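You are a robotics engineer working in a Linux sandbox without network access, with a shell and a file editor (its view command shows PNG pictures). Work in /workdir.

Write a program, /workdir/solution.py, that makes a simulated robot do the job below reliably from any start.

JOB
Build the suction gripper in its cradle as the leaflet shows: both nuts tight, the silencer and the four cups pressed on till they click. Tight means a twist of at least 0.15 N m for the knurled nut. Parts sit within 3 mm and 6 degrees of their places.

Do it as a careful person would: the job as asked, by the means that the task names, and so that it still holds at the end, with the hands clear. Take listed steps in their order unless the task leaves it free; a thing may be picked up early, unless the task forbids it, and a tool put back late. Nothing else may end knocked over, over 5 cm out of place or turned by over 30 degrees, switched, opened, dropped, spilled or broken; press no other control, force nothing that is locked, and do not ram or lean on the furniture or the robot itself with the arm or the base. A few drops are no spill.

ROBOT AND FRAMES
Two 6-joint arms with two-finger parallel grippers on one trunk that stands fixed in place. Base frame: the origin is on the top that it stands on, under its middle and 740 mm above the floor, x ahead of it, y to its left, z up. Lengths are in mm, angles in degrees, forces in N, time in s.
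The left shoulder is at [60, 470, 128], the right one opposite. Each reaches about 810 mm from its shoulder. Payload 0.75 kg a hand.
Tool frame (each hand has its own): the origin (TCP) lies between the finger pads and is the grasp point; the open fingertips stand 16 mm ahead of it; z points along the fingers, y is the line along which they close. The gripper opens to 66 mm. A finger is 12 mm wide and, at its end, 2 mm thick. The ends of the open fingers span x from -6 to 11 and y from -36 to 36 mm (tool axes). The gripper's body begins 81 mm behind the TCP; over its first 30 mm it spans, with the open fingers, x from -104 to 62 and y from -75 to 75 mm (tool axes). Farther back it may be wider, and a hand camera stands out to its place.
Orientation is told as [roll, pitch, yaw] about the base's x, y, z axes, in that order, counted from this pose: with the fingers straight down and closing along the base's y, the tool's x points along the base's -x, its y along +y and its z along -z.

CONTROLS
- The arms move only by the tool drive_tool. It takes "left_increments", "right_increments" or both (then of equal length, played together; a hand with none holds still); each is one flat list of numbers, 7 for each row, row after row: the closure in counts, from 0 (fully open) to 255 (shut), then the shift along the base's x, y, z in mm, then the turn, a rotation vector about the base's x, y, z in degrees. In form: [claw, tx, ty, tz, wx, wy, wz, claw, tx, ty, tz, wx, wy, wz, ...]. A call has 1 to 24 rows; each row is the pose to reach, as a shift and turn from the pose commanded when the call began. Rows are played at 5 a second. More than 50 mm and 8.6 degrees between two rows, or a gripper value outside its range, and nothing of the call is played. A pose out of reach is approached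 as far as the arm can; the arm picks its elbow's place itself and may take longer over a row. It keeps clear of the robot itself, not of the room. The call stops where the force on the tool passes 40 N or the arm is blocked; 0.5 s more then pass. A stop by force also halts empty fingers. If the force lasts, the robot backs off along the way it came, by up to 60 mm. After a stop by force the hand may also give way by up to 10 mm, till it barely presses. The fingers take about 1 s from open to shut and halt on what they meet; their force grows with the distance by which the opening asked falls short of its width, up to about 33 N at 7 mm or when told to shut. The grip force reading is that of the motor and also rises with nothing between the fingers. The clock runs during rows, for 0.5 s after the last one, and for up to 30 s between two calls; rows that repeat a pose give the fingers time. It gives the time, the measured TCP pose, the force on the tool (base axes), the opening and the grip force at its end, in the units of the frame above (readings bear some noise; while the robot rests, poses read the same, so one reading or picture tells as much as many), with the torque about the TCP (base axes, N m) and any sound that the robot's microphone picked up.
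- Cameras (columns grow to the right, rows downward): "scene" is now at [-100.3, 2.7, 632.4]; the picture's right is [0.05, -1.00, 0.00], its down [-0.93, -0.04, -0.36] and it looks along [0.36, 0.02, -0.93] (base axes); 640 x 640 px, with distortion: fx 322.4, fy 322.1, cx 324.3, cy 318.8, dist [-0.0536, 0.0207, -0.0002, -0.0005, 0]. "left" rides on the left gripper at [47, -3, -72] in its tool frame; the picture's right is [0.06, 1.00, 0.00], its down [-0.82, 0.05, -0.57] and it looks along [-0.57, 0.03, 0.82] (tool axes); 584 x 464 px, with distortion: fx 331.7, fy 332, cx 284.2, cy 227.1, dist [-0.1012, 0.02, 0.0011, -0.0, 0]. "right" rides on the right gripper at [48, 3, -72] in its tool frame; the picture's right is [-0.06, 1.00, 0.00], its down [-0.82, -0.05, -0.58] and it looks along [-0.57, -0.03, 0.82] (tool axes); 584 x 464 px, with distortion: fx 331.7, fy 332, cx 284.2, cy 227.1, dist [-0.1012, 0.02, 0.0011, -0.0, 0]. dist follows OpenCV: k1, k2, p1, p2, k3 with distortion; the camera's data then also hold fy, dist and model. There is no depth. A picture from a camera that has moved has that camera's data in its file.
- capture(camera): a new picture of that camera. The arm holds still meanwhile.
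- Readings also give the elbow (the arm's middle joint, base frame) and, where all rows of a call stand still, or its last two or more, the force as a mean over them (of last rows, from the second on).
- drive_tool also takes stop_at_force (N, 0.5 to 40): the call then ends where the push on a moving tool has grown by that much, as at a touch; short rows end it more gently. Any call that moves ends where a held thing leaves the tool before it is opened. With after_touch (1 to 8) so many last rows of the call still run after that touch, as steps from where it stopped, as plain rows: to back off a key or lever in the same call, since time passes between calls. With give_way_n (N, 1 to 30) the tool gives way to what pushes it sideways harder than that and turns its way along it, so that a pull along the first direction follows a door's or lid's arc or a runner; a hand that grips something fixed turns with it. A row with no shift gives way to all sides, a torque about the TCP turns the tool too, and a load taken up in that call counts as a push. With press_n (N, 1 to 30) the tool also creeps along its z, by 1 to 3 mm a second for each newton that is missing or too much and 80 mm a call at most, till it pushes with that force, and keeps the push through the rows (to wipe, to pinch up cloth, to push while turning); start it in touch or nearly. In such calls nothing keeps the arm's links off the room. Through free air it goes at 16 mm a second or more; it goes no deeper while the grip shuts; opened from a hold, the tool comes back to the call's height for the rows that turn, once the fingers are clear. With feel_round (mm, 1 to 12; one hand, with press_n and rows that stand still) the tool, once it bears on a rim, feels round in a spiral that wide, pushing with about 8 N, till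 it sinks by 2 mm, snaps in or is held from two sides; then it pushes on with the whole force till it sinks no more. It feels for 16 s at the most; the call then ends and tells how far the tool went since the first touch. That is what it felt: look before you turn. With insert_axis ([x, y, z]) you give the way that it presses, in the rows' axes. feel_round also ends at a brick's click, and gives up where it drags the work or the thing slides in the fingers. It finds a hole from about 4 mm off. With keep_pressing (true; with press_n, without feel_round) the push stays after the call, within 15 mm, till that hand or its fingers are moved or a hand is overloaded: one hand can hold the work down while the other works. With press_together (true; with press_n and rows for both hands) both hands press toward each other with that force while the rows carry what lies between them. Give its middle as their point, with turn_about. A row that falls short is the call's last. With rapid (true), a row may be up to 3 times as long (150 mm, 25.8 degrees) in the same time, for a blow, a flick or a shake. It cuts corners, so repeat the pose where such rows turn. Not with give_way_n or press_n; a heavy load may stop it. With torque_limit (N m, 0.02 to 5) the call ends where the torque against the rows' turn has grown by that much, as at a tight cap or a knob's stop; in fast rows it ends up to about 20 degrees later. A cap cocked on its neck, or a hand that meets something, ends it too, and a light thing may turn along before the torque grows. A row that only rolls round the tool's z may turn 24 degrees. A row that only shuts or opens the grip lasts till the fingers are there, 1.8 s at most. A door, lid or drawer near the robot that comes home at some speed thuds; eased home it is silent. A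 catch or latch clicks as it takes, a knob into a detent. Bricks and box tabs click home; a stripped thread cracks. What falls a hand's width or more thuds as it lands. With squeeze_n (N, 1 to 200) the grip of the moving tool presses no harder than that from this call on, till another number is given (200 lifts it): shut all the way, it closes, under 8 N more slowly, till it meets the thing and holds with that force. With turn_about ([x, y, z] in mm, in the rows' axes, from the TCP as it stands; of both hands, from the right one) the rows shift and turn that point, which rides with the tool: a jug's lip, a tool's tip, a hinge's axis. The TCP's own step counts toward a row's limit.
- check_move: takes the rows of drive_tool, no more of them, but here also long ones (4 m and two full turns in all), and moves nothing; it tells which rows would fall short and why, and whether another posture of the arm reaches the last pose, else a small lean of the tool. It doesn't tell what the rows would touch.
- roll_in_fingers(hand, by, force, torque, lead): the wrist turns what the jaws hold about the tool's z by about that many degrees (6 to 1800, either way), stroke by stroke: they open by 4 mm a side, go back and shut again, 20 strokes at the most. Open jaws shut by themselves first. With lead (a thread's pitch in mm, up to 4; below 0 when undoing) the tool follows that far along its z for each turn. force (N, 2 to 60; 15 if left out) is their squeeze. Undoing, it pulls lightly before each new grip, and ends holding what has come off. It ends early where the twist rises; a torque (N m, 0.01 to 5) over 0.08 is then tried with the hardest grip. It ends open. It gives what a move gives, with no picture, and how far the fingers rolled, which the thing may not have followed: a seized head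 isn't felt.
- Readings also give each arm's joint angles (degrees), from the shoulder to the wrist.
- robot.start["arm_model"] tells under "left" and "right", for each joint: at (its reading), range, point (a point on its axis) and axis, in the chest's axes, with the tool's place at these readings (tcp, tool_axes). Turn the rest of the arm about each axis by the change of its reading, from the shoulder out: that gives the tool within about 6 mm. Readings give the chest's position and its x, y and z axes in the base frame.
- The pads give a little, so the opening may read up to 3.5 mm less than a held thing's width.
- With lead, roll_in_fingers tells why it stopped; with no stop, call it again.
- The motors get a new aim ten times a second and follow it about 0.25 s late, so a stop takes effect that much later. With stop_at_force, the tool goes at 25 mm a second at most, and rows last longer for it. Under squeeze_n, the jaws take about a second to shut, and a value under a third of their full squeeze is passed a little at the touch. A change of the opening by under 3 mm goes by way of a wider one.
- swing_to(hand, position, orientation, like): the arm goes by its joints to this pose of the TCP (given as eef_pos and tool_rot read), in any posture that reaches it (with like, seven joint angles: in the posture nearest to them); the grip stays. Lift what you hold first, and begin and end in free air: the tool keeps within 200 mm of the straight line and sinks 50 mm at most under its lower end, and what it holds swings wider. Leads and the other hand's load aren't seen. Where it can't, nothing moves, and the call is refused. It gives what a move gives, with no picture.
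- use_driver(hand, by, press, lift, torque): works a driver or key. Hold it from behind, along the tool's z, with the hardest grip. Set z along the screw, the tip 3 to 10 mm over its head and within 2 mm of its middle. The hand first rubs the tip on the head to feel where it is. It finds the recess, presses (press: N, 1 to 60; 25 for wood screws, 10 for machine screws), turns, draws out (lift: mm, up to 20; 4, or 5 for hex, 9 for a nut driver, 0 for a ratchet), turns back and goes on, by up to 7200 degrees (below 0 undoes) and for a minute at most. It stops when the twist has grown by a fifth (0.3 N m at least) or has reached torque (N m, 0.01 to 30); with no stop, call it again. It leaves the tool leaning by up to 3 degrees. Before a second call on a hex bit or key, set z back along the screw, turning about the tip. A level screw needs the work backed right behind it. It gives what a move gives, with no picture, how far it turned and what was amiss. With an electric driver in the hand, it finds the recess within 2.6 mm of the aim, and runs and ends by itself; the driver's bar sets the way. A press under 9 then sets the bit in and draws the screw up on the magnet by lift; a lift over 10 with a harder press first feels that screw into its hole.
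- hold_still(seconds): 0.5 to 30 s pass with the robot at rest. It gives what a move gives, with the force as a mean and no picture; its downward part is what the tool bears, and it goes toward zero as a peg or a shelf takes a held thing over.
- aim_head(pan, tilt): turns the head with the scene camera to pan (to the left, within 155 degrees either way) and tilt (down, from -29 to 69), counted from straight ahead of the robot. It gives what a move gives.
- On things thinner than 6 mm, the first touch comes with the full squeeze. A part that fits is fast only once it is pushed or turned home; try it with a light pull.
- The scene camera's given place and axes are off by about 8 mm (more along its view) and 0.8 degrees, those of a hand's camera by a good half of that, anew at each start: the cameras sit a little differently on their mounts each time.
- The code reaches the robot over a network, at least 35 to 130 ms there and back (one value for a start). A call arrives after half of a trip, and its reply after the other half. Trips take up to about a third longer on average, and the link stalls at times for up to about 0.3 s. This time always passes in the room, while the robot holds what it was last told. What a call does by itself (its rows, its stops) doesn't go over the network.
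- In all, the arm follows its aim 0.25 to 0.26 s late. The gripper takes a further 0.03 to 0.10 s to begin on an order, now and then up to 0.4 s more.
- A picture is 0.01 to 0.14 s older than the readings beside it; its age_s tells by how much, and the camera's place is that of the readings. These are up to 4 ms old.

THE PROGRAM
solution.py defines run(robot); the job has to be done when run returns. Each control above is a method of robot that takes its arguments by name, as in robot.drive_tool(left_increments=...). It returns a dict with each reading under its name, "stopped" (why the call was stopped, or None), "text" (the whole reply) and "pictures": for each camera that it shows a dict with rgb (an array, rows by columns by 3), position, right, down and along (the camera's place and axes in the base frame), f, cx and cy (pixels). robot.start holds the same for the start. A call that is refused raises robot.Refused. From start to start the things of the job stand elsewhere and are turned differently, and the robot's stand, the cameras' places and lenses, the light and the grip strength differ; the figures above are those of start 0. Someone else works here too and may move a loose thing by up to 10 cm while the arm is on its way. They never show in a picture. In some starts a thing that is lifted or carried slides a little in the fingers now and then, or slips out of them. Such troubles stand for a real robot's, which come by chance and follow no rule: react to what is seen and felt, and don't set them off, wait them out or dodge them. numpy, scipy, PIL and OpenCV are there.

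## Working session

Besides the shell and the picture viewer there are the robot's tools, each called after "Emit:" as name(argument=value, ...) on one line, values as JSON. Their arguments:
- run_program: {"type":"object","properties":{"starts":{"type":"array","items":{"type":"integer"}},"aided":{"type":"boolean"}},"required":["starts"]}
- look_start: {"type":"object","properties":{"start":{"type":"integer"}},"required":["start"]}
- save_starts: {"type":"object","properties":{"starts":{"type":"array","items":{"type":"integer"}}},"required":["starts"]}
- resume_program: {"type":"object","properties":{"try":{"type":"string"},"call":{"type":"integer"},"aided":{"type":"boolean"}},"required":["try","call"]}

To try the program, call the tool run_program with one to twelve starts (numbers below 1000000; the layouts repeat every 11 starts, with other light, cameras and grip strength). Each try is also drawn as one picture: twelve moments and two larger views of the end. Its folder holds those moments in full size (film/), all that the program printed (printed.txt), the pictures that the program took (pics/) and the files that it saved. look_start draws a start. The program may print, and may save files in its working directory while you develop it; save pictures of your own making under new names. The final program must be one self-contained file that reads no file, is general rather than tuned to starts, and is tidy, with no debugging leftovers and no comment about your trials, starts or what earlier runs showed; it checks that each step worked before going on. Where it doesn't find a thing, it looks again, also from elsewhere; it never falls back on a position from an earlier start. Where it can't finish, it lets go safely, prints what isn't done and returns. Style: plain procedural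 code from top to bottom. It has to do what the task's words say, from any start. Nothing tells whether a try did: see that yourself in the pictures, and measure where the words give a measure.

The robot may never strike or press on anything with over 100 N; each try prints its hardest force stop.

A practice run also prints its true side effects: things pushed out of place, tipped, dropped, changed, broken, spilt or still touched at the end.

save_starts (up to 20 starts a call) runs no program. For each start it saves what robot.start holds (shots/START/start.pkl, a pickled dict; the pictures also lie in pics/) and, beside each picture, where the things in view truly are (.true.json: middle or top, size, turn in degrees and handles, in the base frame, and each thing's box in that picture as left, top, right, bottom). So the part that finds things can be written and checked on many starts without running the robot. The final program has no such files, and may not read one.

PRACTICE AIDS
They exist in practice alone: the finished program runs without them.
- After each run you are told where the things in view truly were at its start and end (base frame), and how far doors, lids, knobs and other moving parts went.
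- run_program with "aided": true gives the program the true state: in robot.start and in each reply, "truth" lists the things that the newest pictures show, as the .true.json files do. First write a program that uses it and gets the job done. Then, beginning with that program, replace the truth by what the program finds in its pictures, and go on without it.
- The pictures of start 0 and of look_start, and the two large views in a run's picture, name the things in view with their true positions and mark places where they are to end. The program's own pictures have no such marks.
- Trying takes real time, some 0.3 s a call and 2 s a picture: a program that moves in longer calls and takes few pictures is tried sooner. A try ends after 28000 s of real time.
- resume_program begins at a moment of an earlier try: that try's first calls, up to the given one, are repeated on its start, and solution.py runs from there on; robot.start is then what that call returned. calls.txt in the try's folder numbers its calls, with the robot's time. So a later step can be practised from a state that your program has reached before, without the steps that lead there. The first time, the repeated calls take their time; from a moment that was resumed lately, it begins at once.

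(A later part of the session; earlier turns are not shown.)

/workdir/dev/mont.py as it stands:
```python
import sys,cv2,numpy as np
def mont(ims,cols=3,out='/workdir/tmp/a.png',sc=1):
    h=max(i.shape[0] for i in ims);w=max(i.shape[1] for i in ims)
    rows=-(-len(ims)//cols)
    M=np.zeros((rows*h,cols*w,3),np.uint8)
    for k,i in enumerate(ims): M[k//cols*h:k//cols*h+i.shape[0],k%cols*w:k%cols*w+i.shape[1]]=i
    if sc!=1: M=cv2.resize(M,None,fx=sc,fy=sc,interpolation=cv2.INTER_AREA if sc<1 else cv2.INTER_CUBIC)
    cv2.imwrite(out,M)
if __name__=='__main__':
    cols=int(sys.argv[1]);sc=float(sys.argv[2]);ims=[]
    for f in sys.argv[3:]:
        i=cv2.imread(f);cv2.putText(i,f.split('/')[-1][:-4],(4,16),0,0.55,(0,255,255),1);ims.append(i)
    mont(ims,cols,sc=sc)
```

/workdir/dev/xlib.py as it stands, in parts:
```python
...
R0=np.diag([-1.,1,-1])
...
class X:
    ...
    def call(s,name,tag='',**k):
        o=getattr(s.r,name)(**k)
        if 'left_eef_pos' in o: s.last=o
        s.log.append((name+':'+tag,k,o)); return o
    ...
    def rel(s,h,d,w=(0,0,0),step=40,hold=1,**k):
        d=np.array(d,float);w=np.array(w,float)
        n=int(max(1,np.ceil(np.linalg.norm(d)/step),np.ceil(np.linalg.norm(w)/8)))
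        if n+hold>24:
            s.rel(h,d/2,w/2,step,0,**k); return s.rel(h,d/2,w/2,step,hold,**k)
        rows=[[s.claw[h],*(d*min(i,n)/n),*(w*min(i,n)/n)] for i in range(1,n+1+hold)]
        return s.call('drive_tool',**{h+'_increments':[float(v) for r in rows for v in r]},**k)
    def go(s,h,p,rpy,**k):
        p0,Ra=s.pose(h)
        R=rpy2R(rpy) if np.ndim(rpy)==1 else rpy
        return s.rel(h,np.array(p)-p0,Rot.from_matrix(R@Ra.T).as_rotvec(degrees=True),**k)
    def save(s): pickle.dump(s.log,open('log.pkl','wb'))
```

View /workdir/tmp/a.png

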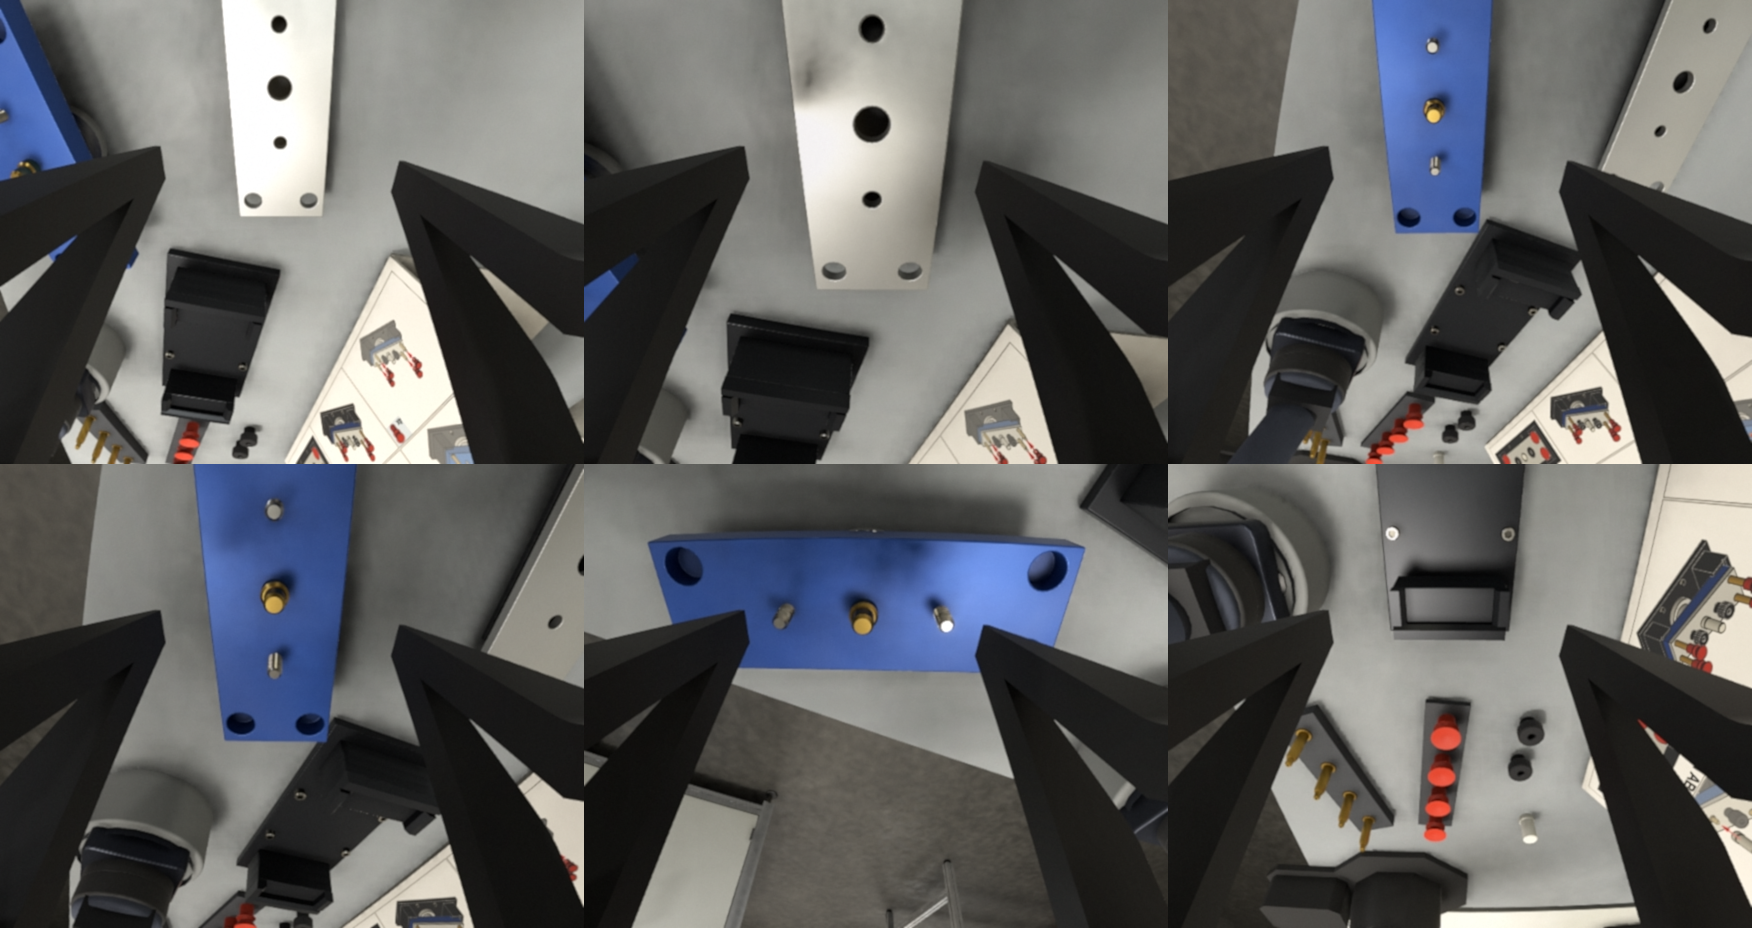

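View /workdir/tmp/b.png

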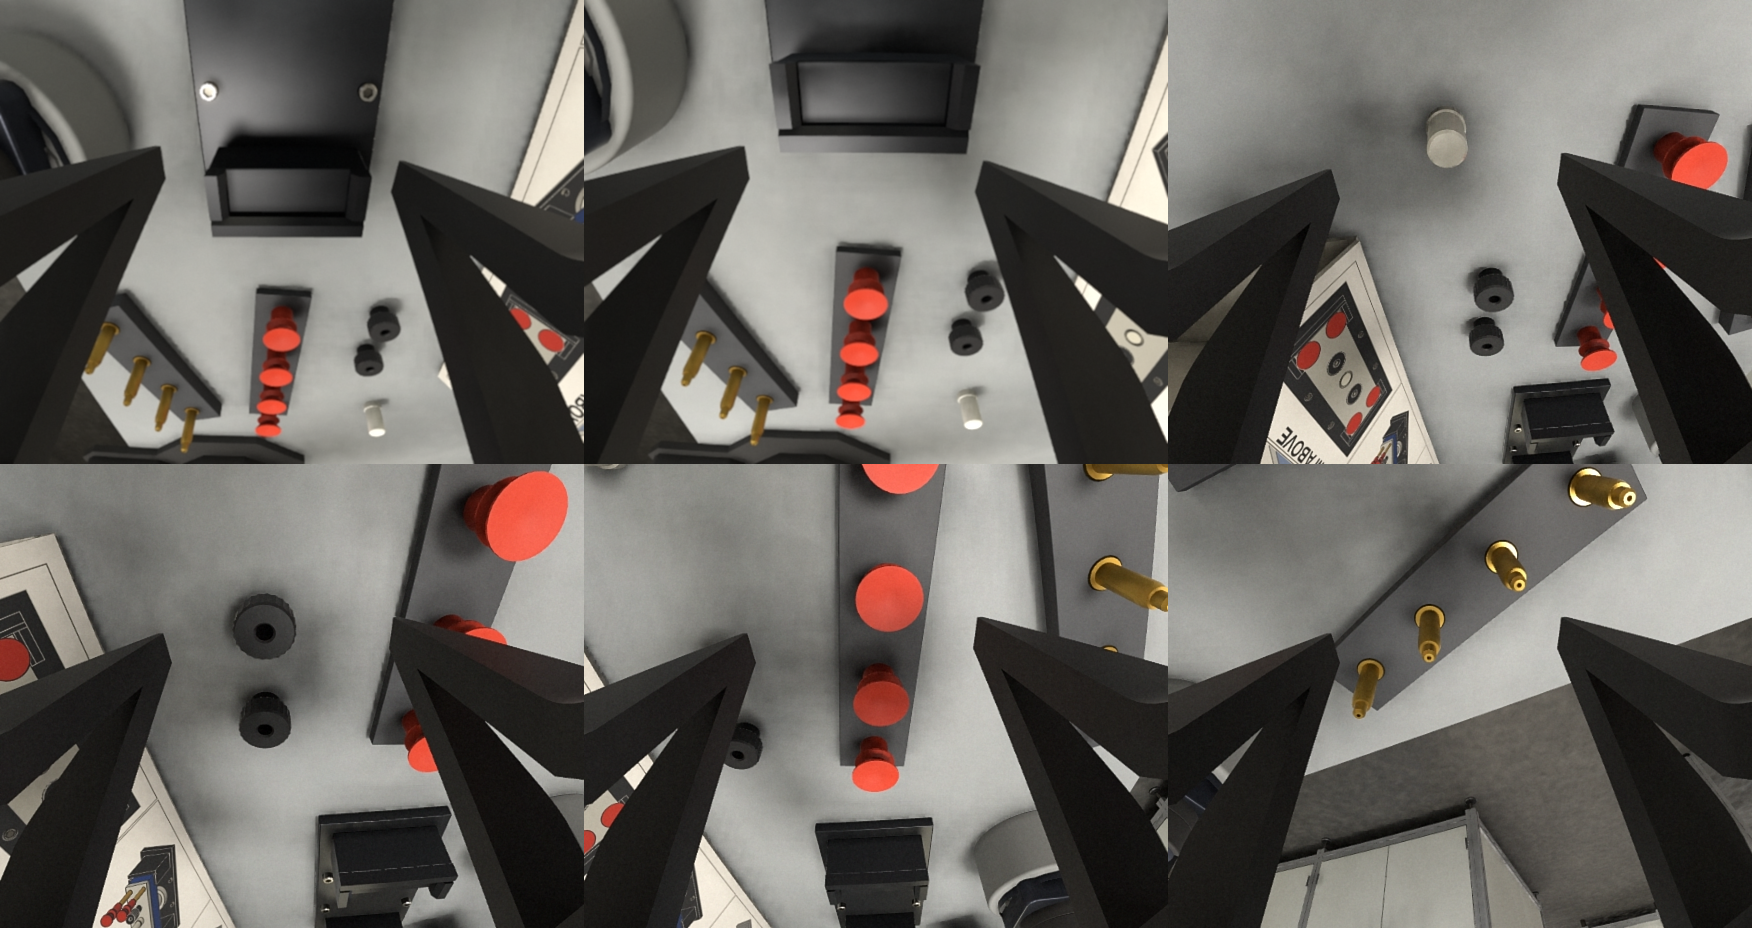

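```bash
cd /workdir; cat dev/xlib.py > solution.py; cat >> solution.py <<'EOF'
def campose(target,dist,az,el):
    # tool pose such that the camera looks at target (imaged a bit above the centre) from azimuth az (view dir), elevation el
    R=Rot.from_euler('z',az,degrees=True).as_matrix()@Rot.from_euler('y',-(90-el-30),degrees=True).as_matrix()@R0
    d=Rot.from_euler('z',az,degrees=True).apply([np.cos(np.radians(el)),0,-np.sin(np.radians(el))])
    c=np.array(target)-dist*d
    return c-R@np.array([47.5,0,-72]),R
def run(robot):
    x=X(robot)
    try:
        def look(h,p,rpy,tag):
            o=x.go(h,p,rpy); print(tag,np.round(p),o[h+'_eef_pos'],o[h+'_tool_rot'],o['stopped'],o[h+'_wrist_force'])
            return o,x.call('capture',tag,camera=h)
        x.go('left',[250,330,230],[0,0,-45])
        x.go('left',[130,0,150],[0,0,-90])
        for ax in range(3):
            for sg in (1,-1):
                out=[]
                for i in range(10):
                    d=np.zeros(3);d[ax]=sg
                    o=x.rel('left',d,hold=0); out.append((o['left_eef_pos'][ax],o['left_wrist_force'][ax]))
                print(ax,sg,out,o['left_eef_pos'],o['left_tool_rot'])
        for i in range(3): print(x.call('hold_still',seconds=1)['left_eef_pos'])
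        look('left',[240,60,200],[0,-40,-10],'leaf')
        look('left',[240,-30,170],[0,-35,-20],'leaf')
        x.go('left',[200,150,200],[0,0,-90])
        look('left',*campose([130,20,20],200,-150,35),'cradle')
        x.go('left',[200,200,200],[0,0,-120])
        look('left',*campose([19,223,20],190,-157,35),'body')
        x.go('left',[200,250,200],[0,0,-90])
        x.go('right',[250,-330,230],[0,0,45])
        look('right',*campose([227,-292,15],150,60,40),'sil')
        x.go('right',[200,-260,150],[0,0,60])
        look('right',*campose([208,-145,10],170,45,38),'nut')
        x.go('right',[120,-260,150],[0,0,100])
        look('right',*campose([15,-192,30],160,150,38),'stem')
        x.go('right',[120,-260,150],[0,0,100])
        look('right',*campose([130,-160,20],175,140,33),'cup')
        x.go('right',[120,-160,150],[0,0,90])
        look('right',*campose([130,70,30],170,90,40),'cradle')
    finally: x.save()
EOF
```

```text
(no output)
```

Emit:
run_program(starts=[7], aided=true)

```text
start 7: the program ran to its end; ended at 97 s after 91 calls; force stops 0; side effects: none; picture: runs/004_start7/film.png
truly, at the start (base frame, mm): gripper body middle [19.0, 223.0, 27.0], turned -67.0 degrees; retaining plate middle [145.0, 290.0, 19.0], turned -76.0 degrees; cup stem middle [1.0, -149.0, 30.0], turned -72.0 degrees; cup stem middle [15.0, -192.0, 30.0], turned -72.0 degrees; cup stem middle [29.0, -235.0, 30.0], turned -72.0 degrees; cup stem middle [43.0, -277.0, 30.0], turned -72.0 degrees; suction cup middle [132.0, -136.0, 20.0], turned -95.0 degrees; suction cup middle [128.0, -184.0, 20.0], turned -95.0 degrees; suction cup middle [124.0, -232.0, 20.0], turned -95.0 degrees; suction cup middle [119.0, -280.0, 20.0], turned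 -95.0 degrees; knurled nut middle [208.0, -145.0, 10.0], turned -62.0 degrees; knurled nut middle [205.0, -193.0, 10.0], turned -83.0 degrees; exhaust silencer middle [227.0, -292.0, 15.0], turned -69.0 degrees; black antistatic tote middle [500.0, 480.0, 28.0], turned -92.0 degrees; price list book middle [500.0, -370.0, 8.0], turned -96.0 degrees; plate rest middle [145.0, 290.0, 8.0], turned 14.0 degrees
truly, at the end (base frame, mm): gripper body middle [19.0, 223.0, 27.0], turned -67.0 degrees; retaining plate middle [145.0, 290.0, 19.0], turned -76.0 degrees; cup stem middle [1.0, -149.0, 30.0], turned -72.0 degrees; cup stem middle [15.0, -192.0, 30.0], turned -72.0 degrees; cup stem middle [29.0, -235.0, 30.0], turned -72.0 degrees; cup stem middle [43.0, -277.0, 30.0], turned -72.0 degrees; suction cup middle [132.0, -136.0, 20.0], turned -95.0 degrees; suction cup middle [128.0, -184.0, 20.0], turned -95.0 degrees; suction cup middle [124.0, -232.0, 20.0], turned -95.0 degrees; suction cup middle [119.0, -280.0, 20.0], turned -95.0 degrees; knurled nut middle [208.0, -145.0, 10.0], turned -62.0 degrees; knurled nut middle [205.0, -193.0, 10.0], turned -83.0 degrees; exhaust silencer middle [227.0, -292.0, 15.0], turned -69.0 degrees; plate rest middle [145.0, 290.0, 8.0], turned 14.0 degrees; leaflet middle [365.0, -17.0, 133.0], turned -87.0 degrees; cup holder middle [126.0, -208.0, 7.0], turned -95.0 degrees
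0 1 [(128.1, -2.0), (128.7, -1.1), (129.6, -2.1), (130.4, -1.5), (131.4, -0.6), (132.3, -0.9), (133.6, -2.5), (135.0, -1.9), (136.0, -2.0), (137.2, -0.6)] [137.2, 2.8, 146.8] [-0.1, 0.2, -90.1]
0 -1 [(137.3, -0.5), (137.3, -1.8), (136.8, 0.8), (136.0, 0.6), (135.5, 0.5), (133.8, 0.4), (133.1, 0.1), (131.6, 0.5), (130.7, 1.0), (129.4, 0.2)] [129.4, 1.7, 145.8] [-0.1, 0.2, -90.1]
1 1 [(2.1, -7.2), (2.5, -9.7), (4.0, -10.4), (4.2, -11.6), (6.2, -15.0), (6.9, -14.3), (7.4, -13.8), (8.6, -14.5), (9.4, -15.1), (10.6, -14.7)] [128.1, 10.6, 138.3] [-0.3, 1.2, -90.1]
1 -1 [(10.7, -6.8), (10.7, -6.8), (10.3, 5.1), (9.7, 5.9), (9.0, 6.1), (7.2, 10.5), (6.7, 10.8), (5.5, 12.2), (4.5, 11.5), (3.2, 11.5)] [129.4, 3.2, 146.6] [-0.1, 0.2, -90.1]
2 1 [(146.7, -3.6), (148.5, -3.3), (148.7, -3.2), (148.8, -3.1), (150.7, -3.5), (151.2, -4.4), (151.9, -5.2), (152.0, -3.2), (153.3, -4.1), (154.5, -5.0)] [129.1, 2.5, 154.5] [-0.2, 0.4, -90.1]
2 -1 [(154.7, -4.3), (154.7, 0.4), (154.8, 3.6), (154.6, 2.4), (153.7, 3.7), (151.6, 2.9), (150.7, 3.4), (149.6, 3.6), (149.4, 3.6), (148.4, 4.5)] [128.4, 1.2, 148.4] [-0.1, -0.1, -90.1]
[128.3, 1.4, 148.0]
[128.2, 1.5, 147.8]
[128.2, 1.6, 147.4]
leaf [240  60 200] [240.4, 56.8, 195.6] [1.6, -40.0, -11.6] None [2.0, -9.4, 0.6]
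leaf [240 -30 170] [237.8, -26.3, 172.6] [0.5, -34.9, -19.9] None [-2.1, 10.3, -1.7]
cradle [208.  65.  90.] [205.2, 72.8, 89.1] [-0.9, -25.9, -149.8] None [-5.5, 7.7, -1.5]
body [ 95. 255.  84.] [91.6, 258.3, 90.2] [0.1, -25.3, -156.9] None [3.3, -5.7, 0.5]
sil [ 204. -332.   60.] [199.7, -330.3, 58.6] [-0.3, -20.7, 60.6] None [-0.2, 1.5, 3.3]
nut [ 163. -190.   66.] [165.6, -184.2, 71.0] [-0.3, -22.2, 45.2] None [0.3, 1.5, 3.3]
stem [  63. -220.   80.] [65.5, -217.5, 86.1] [-0.6, -22.9, 150.6] None [0.3, 0.5, 3.6]
cup [ 185. -206.   73.] [183.5, -207.5, 74.0] [0.1, -27.6, 139.5] None [-5.0, -4.3, -0.2]
cradle [130.   9.  88.] [130.8, 5.8, 82.2] [-0.3, -18.9, 89.8] None [-0.7, -7.9, 0.2]
```

```bash
cd /workdir; python3 - <<'EOF'
import pickle,sys
sys.path.insert(0,'dev')
from mont import mont
L=pickle.load(open('runs/004_start7/log.pkl','rb'))
ims=[list(o['pictures'].values())[0]['rgb'][::-1,::-1,::-1] for n,k,o in L if n.startswith('capture') and k['camera']!='scene']
mont(ims[:2],2,sc=1.6);mont([i[130:400,130:460] for i in ims[2:]],4,out='tmp/b.png',sc=1.5)
EOF
```

```text
(no output)
```

View /workdir/tmp/a.png

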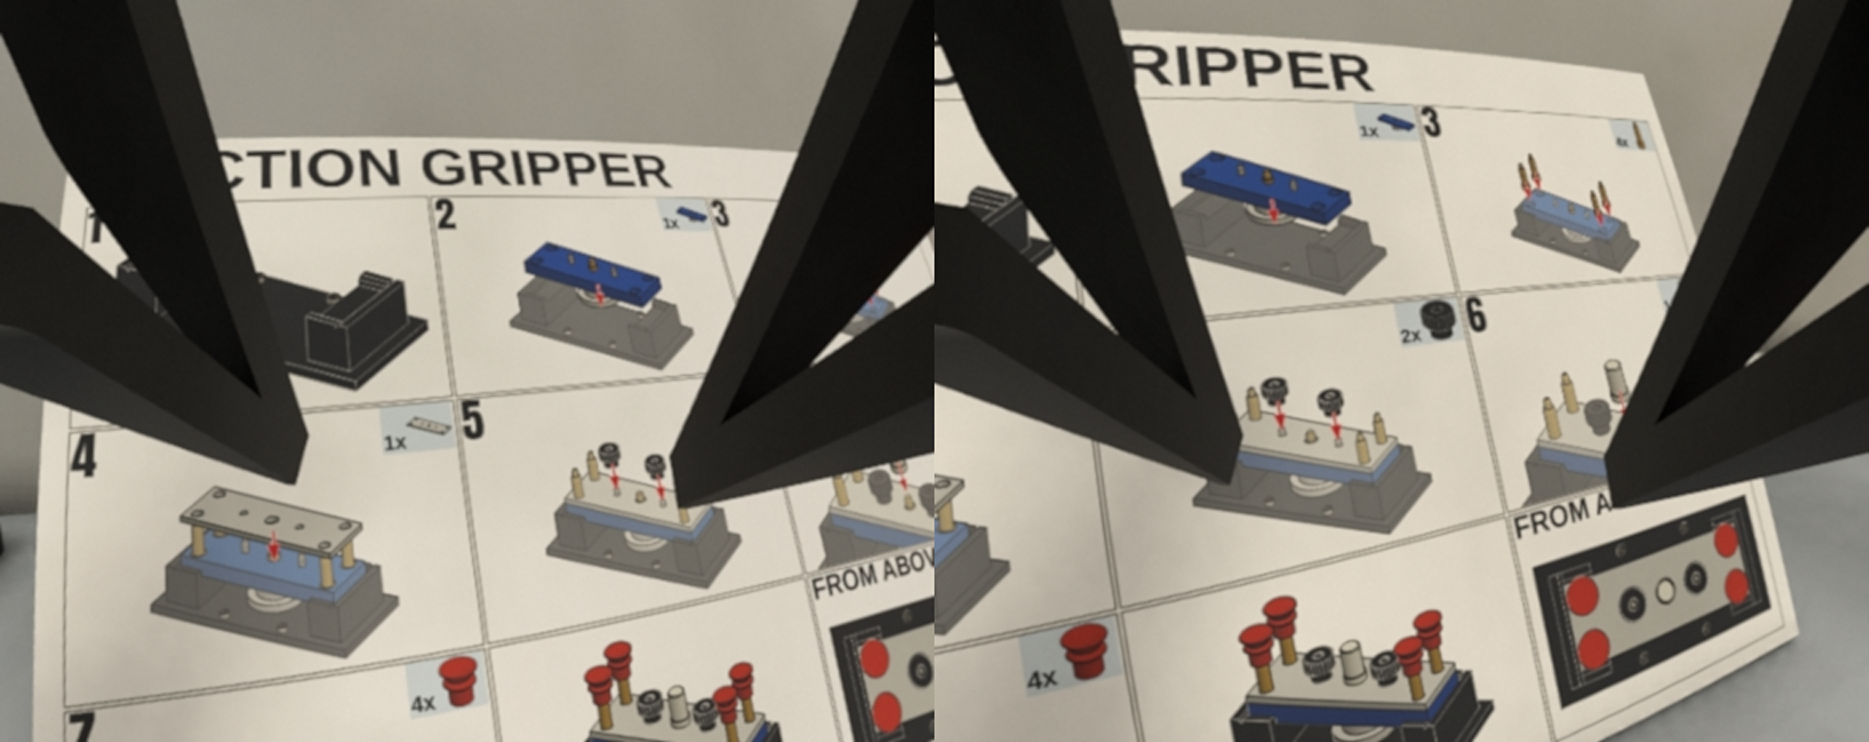

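View /workdir/tmp/b.png

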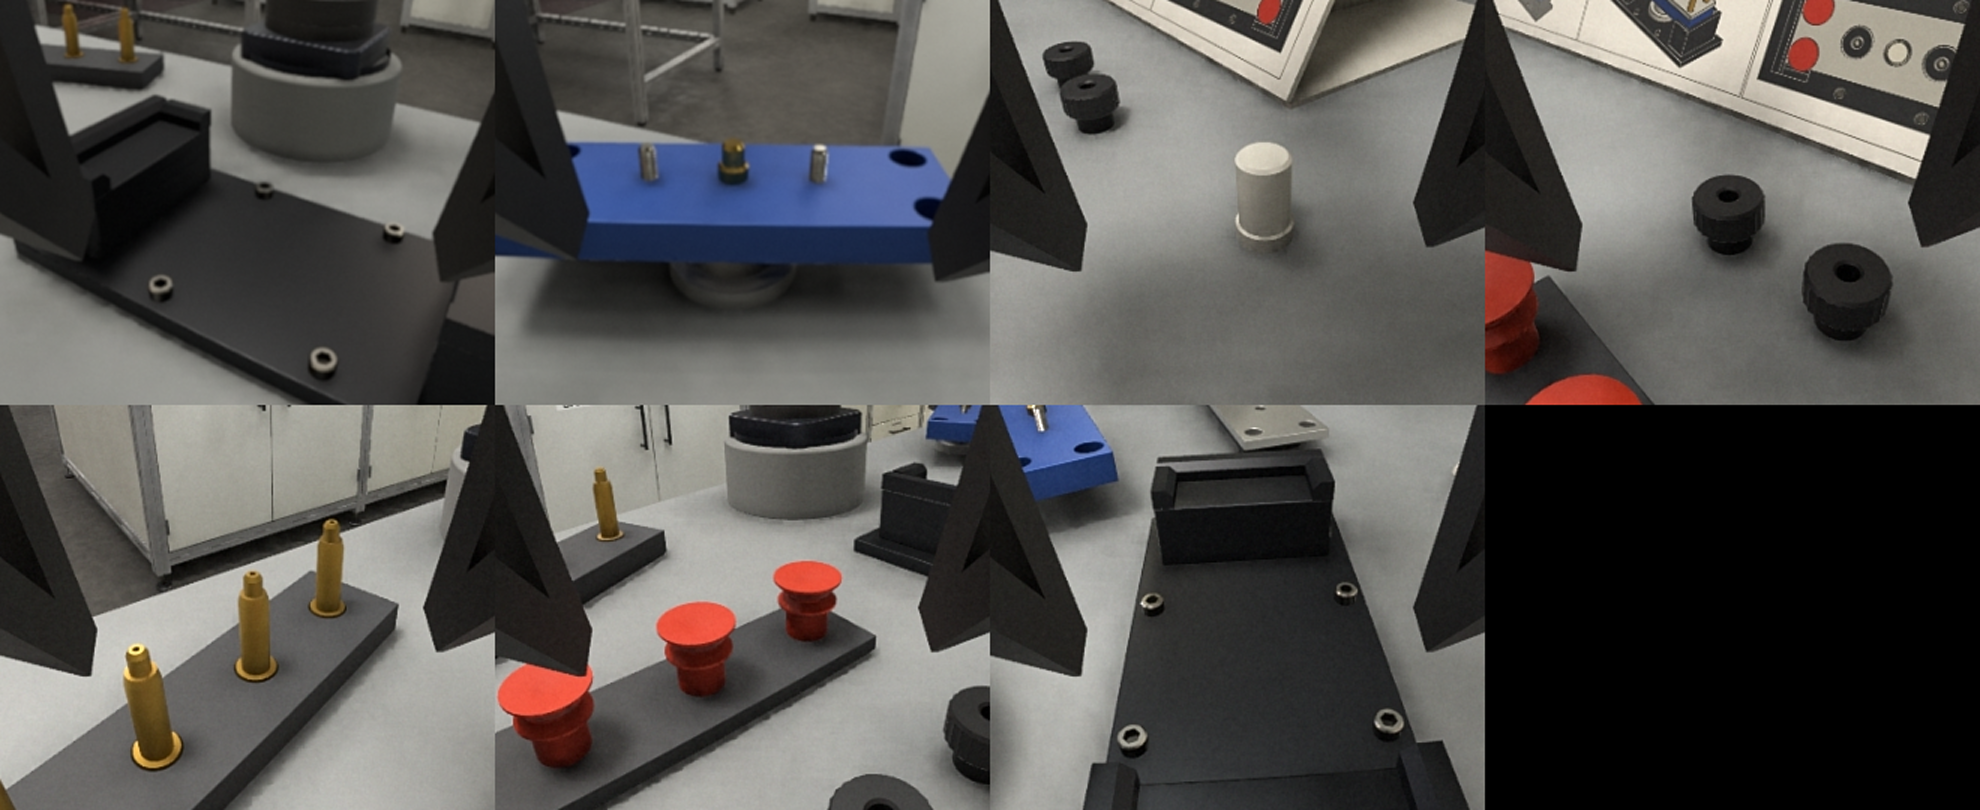

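```bash
cd /workdir; cat dev/xlib.py > solution.py; cat >> solution.py <<'EOF'
def run(robot):
    x=X(robot)
    T={t['name']:t for t in robot.start['truth']} if isinstance(robot.start['truth'],list) else {t['name']:t for t in robot.start['truth']['things']}
    rng=np.random.default_rng(1)
    try:
        h='left' if T['gripper body']['centre'][1]>0 else 'right'
        sg=1 if h=='left' else -1
        oh='right' if h=='left' else 'left'
        x.go(oh,[300,-sg*400,250],[0,0,0])
        x.go(h,[230,sg*300,220],[0,0,-45*sg])
        for name in ('retaining plate','gripper body'):
            c=np.array(T[name]['centre'])
            az0=np.degrees(np.arctan2(c[1]-470*sg,c[0]-60))
            for i in range(12):
                az=az0+rng.uniform(-80,80); z=rng.uniform(100,190)
                d=np.array([np.cos(np.radians(az)),np.sin(np.radians(az)),0])
                p=np.array([c[0],c[1],z])-d*rng.uniform(0,0.25*z)
                o=x.go(h,p,[rng.uniform(-4,4),rng.uniform(-4,12),az])
                if o['stopped']: print(o['stopped'])
                x.call('capture',name,camera=h)
        x.go(h,[c[0],c[1]+sg*10,110],[0,0,az0])
        for d in ([6,0,0],[-12,0,0],[6,6,0],[0,-12,0],[0,6,8],[0,0,-16],[0,0,16]):
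            x.rel(h,d); x.call('capture','gripper body',camera=h)
        x.go(h,[c[0],c[1],100],[0,0,az0+80])
        for cl in (0,50,100,150,200,255):
            x.claw[h]=cl; x.rel(h,[0,0,0],hold=3); x.call('capture','fingers',camera=h)
    finally: x.save()
EOF
python3 - <<'EOF'
import pickle,sys,cv2
sys.path.insert(0,'dev')
from mont import mont
L=pickle.load(open('runs/003_start7/log.pkl','rb'))
ims=[list(o['pictures'].values())[0]['rgb'][:,:,::-1] for n,k,o in L if n.startswith('capture') and k['camera']!='scene']
L=pickle.load(open('runs/004_start7/log.pkl','rb'))
im2=[list(o['pictures'].values())[0]['rgb'][::-1,::-1,::-1] for n,k,o in L if n.startswith('capture') and k['camera']!='scene']
z=lambda i,x,y:cv2.resize(i[y:y+100,x:x+100],None,fx=4,fy=4,interpolation=cv2.INTER_NEAREST)
mont([z(ims[4],420,60),z(ims[1],215,205),z(ims[11],290,50),z(im2[3],270,190),z(im2[6],180,280),z(im2[7],215,245),z(im2[4],260,210),z(im2[8],225,150)],4)
EOF
```

```text
(no output)
```

View /workdir/tmp/a.png

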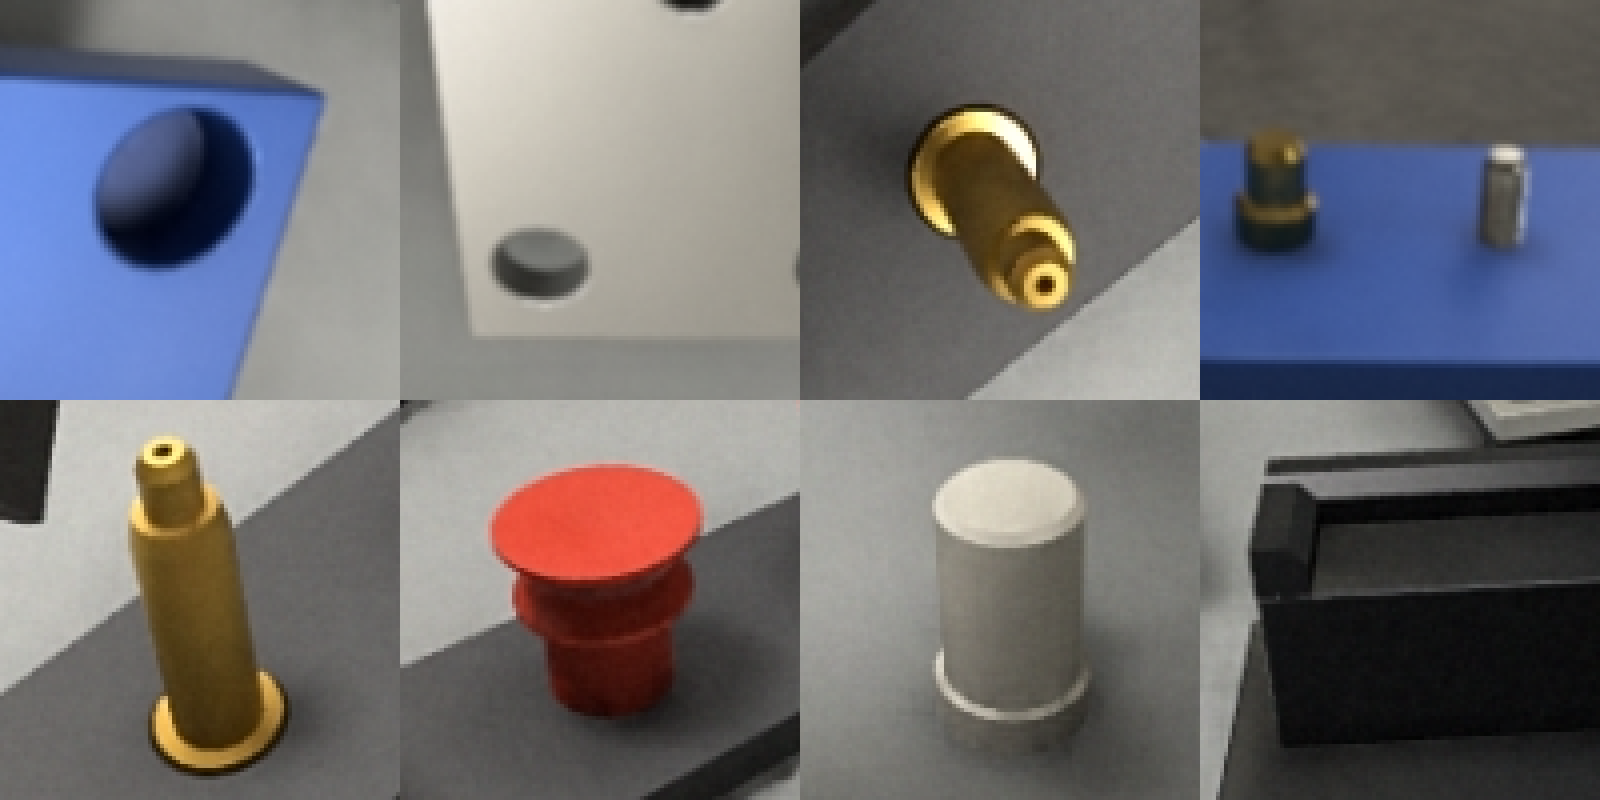

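Emit:
run_program(starts=[7,0,6,1], aided=true)

```text
start 7: the program ran to its end; ended at 78 s after 78 calls; force stops 0; side effects: none; picture: runs/005_start7/film.png
truly, at the start (base frame, mm): gripper body middle [19.0, 223.0, 27.0], turned -67.0 degrees; retaining plate middle [145.0, 290.0, 19.0], turned -76.0 degrees; cup stem middle [1.0, -149.0, 30.0], turned -72.0 degrees; cup stem middle [15.0, -192.0, 30.0], turned -72.0 degrees; cup stem middle [29.0, -235.0, 30.0], turned -72.0 degrees; cup stem middle [43.0, -277.0, 30.0], turned -72.0 degrees; suction cup middle [132.0, -136.0, 20.0], turned -95.0 degrees; suction cup middle [128.0, -184.0, 20.0], turned -95.0 degrees; suction cup middle [124.0, -232.0, 20.0], turned -95.0 degrees; suction cup middle [119.0, -280.0, 20.0], turned -95.0 degrees; knurled nut middle [208.0, -145.0, 10.0], turned -62.0 degrees; knurled nut middle [205.0, -193.0, 10.0], turned -83.0 degrees; exhaust silencer middle [227.0, -292.0, 15.0], turned -69.0 degrees; black antistatic tote middle [500.0, 480.0, 28.0], turned -92.0 degrees; price list book middle [500.0, -370.0, 8.0], turned -96.0 degrees; plate rest middle [145.0, 290.0, 8.0], turned 14.0 degrees
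truly, at the end (base frame, mm): gripper body middle [19.0, 223.0, 27.0], turned -67.0 degrees; retaining plate middle [145.0, 290.0, 19.0], turned -76.0 degrees; cup stem middle [1.0, -149.0, 30.0], turned -72.0 degrees; cup stem middle [15.0, -192.0, 30.0], turned -72.0 degrees; cup stem middle [29.0, -235.0, 30.0], turned -72.0 degrees; cup stem middle [43.0, -277.0, 30.0], turned -72.0 degrees; suction cup middle [132.0, -136.0, 20.0], turned -95.0 degrees; suction cup middle [128.0, -184.0, 20.0], turned -95.0 degrees; suction cup middle [124.0, -232.0, 20.0], turned -95.0 degrees; suction cup middle [119.0, -280.0, 20.0], turned -95.0 degrees; knurled nut middle [208.0, -145.0, 10.0], turned -62.0 degrees; knurled nut middle [205.0, -193.0, 10.0], turned -83.0 degrees; exhaust silencer middle [227.0, -292.0, 15.0], turned -69.0 degrees; plate rest middle [145.0, 290.0, 8.0], turned 14.0 degrees; price list book middle [500.0, -370.0, 8.0], turned -96.0 degrees; cup holder middle [126.0, -208.0, 7.0], turned -95.0 degrees

start 0: the program ran to its end; ended at 74 s after 78 calls; force stops 0; side effects: none; picture: runs/005_start0/film.png
truly, at the start (base frame, mm): gripper body middle [256.0, -176.0, 27.0], turned 102.0 degrees; retaining plate middle [143.0, -211.0, 19.0], turned 94.0 degrees; cup stem middle [266.0, 143.0, 30.0], turned 116.0 degrees; cup stem middle [246.0, 184.0, 30.0], turned 116.0 degrees; cup stem middle [227.0, 224.0, 30.0], turned 116.0 degrees; cup stem middle [208.0, 265.0, 30.0], turned 116.0 degrees; suction cup middle [143.0, 191.0, 20.0], turned 93.0 degrees; suction cup middle [141.0, 239.0, 20.0], turned 93.0 degrees; suction cup middle [138.0, 287.0, 20.0], turned 93.0 degrees; suction cup middle [135.0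, 334.0, 20.0], turned 93.0 degrees; knurled nut middle [-15.0, 96.0, 10.0], turned 123.0 degrees; knurled nut middle [22.0, 206.0, 10.0], turned 111.0 degrees; exhaust silencer middle [7.0, 263.0, 15.0], turned 98.0 degrees; cup holder middle [139.0, 263.0, 7.0], turned 93.0 degrees; stem holder middle [237.0, 204.0, 8.0], turned 116.0 degrees; plate rest middle [143.0, -211.0, 8.0], turned -176.0 degrees
truly, at the end (base frame, mm): gripper body middle [256.0, -176.0, 27.0], turned 102.0 degrees; retaining plate middle [143.0, -211.0, 19.0], turned 94.0 degrees; cup stem middle [266.0, 143.0, 30.0], turned 116.0 degrees; cup stem middle [246.0, 184.0, 30.0], turned 116.0 degrees; cup stem middle [227.0, 224.0, 30.0], turned 116.0 degrees; cup stem middle [208.0, 265.0, 30.0], turned 116.0 degrees; suction cup middle [143.0, 191.0, 20.0], turned 93.0 degrees; suction cup middle [141.0, 239.0, 20.0], turned 93.0 degrees; suction cup middle [138.0, 287.0, 20.0], turned 93.0 degrees; suction cup middle [135.0, 334.0, 20.0], turned 93.0 degrees; knurled nut middle [-15.0, 96.0, 10.0], turned 123.0 degrees; knurled nut middle [22.0, 206.0, 10.0], turned 111.0 degrees; exhaust silencer middle [7.0, 263.0, 15.0], turned 98.0 degrees; plate rest middle [143.0, -211.0, 8.0], turned -176.0 degrees; stem holder middle [237.0, 204.0, 8.0], turned 116.0 degrees; cup holder middle [139.0, 263.0, 7.0], turned 93.0 degrees

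start 6: the program ran to its end; ended at 76 s after 78 calls; force stops 0; side effects: none; picture: runs/005_start6/film.png
truly, at the start (base frame, mm): gripper body middle [175.0, -203.0, 27.0], turned 97.0 degrees; retaining plate middle [22.0, -158.0, 19.0], turned 95.0 degrees; cup stem middle [257.0, 114.0, 30.0], turned 110.0 degrees; cup stem middle [241.0, 156.0, 30.0], turned 110.0 degrees; cup stem middle [226.0, 198.0, 30.0], turned 110.0 degrees; cup stem middle [210.0, 241.0, 30.0], turned 110.0 degrees; suction cup middle [121.0, 185.0, 20.0], turned 94.0 degrees; suction cup middle [117.0, 233.0, 20.0], turned 94.0 degrees; suction cup middle [114.0, 281.0, 20.0], turned 94.0 degrees; suction cup middle [110.0, 329.0, 20.0], turned 94.0 degrees; knurled nut middle [103.0, 136.0, 10.0], turned 81.0 degrees; knurled nut middle [-4.0, 201.0, 10.0], turned 87.0 degrees; exhaust silencer middle [60.0, 195.0, 15.0], turned 84.0 degrees; stem holder middle [234.0, 177.0, 8.0], turned 110.0 degrees; cup holder middle [116.0, 257.0, 7.0], turned 94.0 degrees
truly, at the end (base frame, mm): gripper body middle [175.0, -203.0, 27.0], turned 97.0 degrees; retaining plate middle [22.0, -158.0, 19.0], turned 95.0 degrees; cup stem middle [257.0, 114.0, 30.0], turned 110.0 degrees; cup stem middle [241.0, 156.0, 30.0], turned 110.0 degrees; cup stem middle [226.0, 198.0, 30.0], turned 110.0 degrees; cup stem middle [210.0, 241.0, 30.0], turned 110.0 degrees; suction cup middle [121.0, 185.0, 20.0], turned 94.0 degrees; suction cup middle [117.0, 233.0, 20.0], turned 94.0 degrees; suction cup middle [114.0, 281.0, 20.0], turned 94.0 degrees; suction cup middle [110.0, 329.0, 20.0], turned 94.0 degrees; knurled nut middle [103.0, 136.0, 10.0], turned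 81.0 degrees; knurled nut middle [-4.0, 201.0, 10.0], turned 87.0 degrees; exhaust silencer middle [60.0, 195.0, 15.0], turned 84.0 degrees; plate rest middle [22.0, -158.0, 8.0], turned -175.0 degrees; stem holder middle [234.0, 177.0, 8.0], turned 110.0 degrees; cup holder middle [116.0, 257.0, 7.0], turned 94.0 degrees

start 1: the program ran to its end; ended at 74 s after 78 calls; force stops 0; side effects: none; picture: runs/005_start1/film.png
truly, at the start (base frame, mm): gripper body middle [56.0, 191.0, 27.0], turned -111.0 degrees; retaining plate middle [201.0, 227.0, 19.0], turned -82.0 degrees; cup stem middle [-17.0, -136.0, 30.0], turned -73.0 degrees; cup stem middle [-4.0, -179.0, 30.0], turned -73.0 degrees; cup stem middle [9.0, -222.0, 30.0], turned -73.0 degrees; cup stem middle [23.0, -265.0, 30.0], turned -73.0 degrees; suction cup middle [140.0, -156.0, 20.0], turned -94.0 degrees; suction cup middle [137.0, -204.0, 20.0], turned -94.0 degrees; suction cup middle [134.0, -252.0, 20.0], turned -94.0 degrees; suction cup middle [131.0, -300.0, 20.0], turned -94.0 degrees; knurled nut middle [170.0, -96.0, 10.0], turned -93.0 degrees; knurled nut middle [236.0, -92.0, 10.0], turned -75.0 degrees; exhaust silencer middle [74.0, -205.0, 15.0], turned -87.0 degrees; black antistatic tote middle [500.0, 480.0, 28.0], turned -92.0 degrees; price list book middle [500.0, -370.0, 8.0], turned -96.0 degrees; cup holder middle [136.0, -228.0, 7.0], turned -94.0 degrees
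truly, at the end (base frame, mm): gripper body middle [56.0, 191.0, 27.0], turned -111.0 degrees; retaining plate middle [201.0, 227.0, 19.0], turned -82.0 degrees; cup stem middle [-17.0, -136.0, 30.0], turned -73.0 degrees; cup stem middle [-4.0, -179.0, 30.0], turned -73.0 degrees; cup stem middle [9.0, -222.0, 30.0], turned -73.0 degrees; cup stem middle [23.0, -265.0, 30.0], turned -73.0 degrees; suction cup middle [140.0, -156.0, 20.0], turned -94.0 degrees; suction cup middle [137.0, -204.0, 20.0], turned -94.0 degrees; suction cup middle [134.0, -252.0, 20.0], turned -94.0 degrees; suction cup middle [131.0, -300.0, 20.0], turned -94.0 degrees; knurled nut middle [170.0, -96.0, 10.0], turned -93.0 degrees; knurled nut middle [236.0, -92.0, 10.0], turned -75.0 degrees; exhaust silencer middle [74.0, -205.0, 15.0], turned -87.0 degrees; plate rest middle [201.0, 227.0, 8.0], turned 8.0 degrees; price list book middle [500.0, -370.0, 8.0], turned -96.0 degrees; cup holder middle [136.0, -228.0, 7.0], turned -94.0 degrees
```

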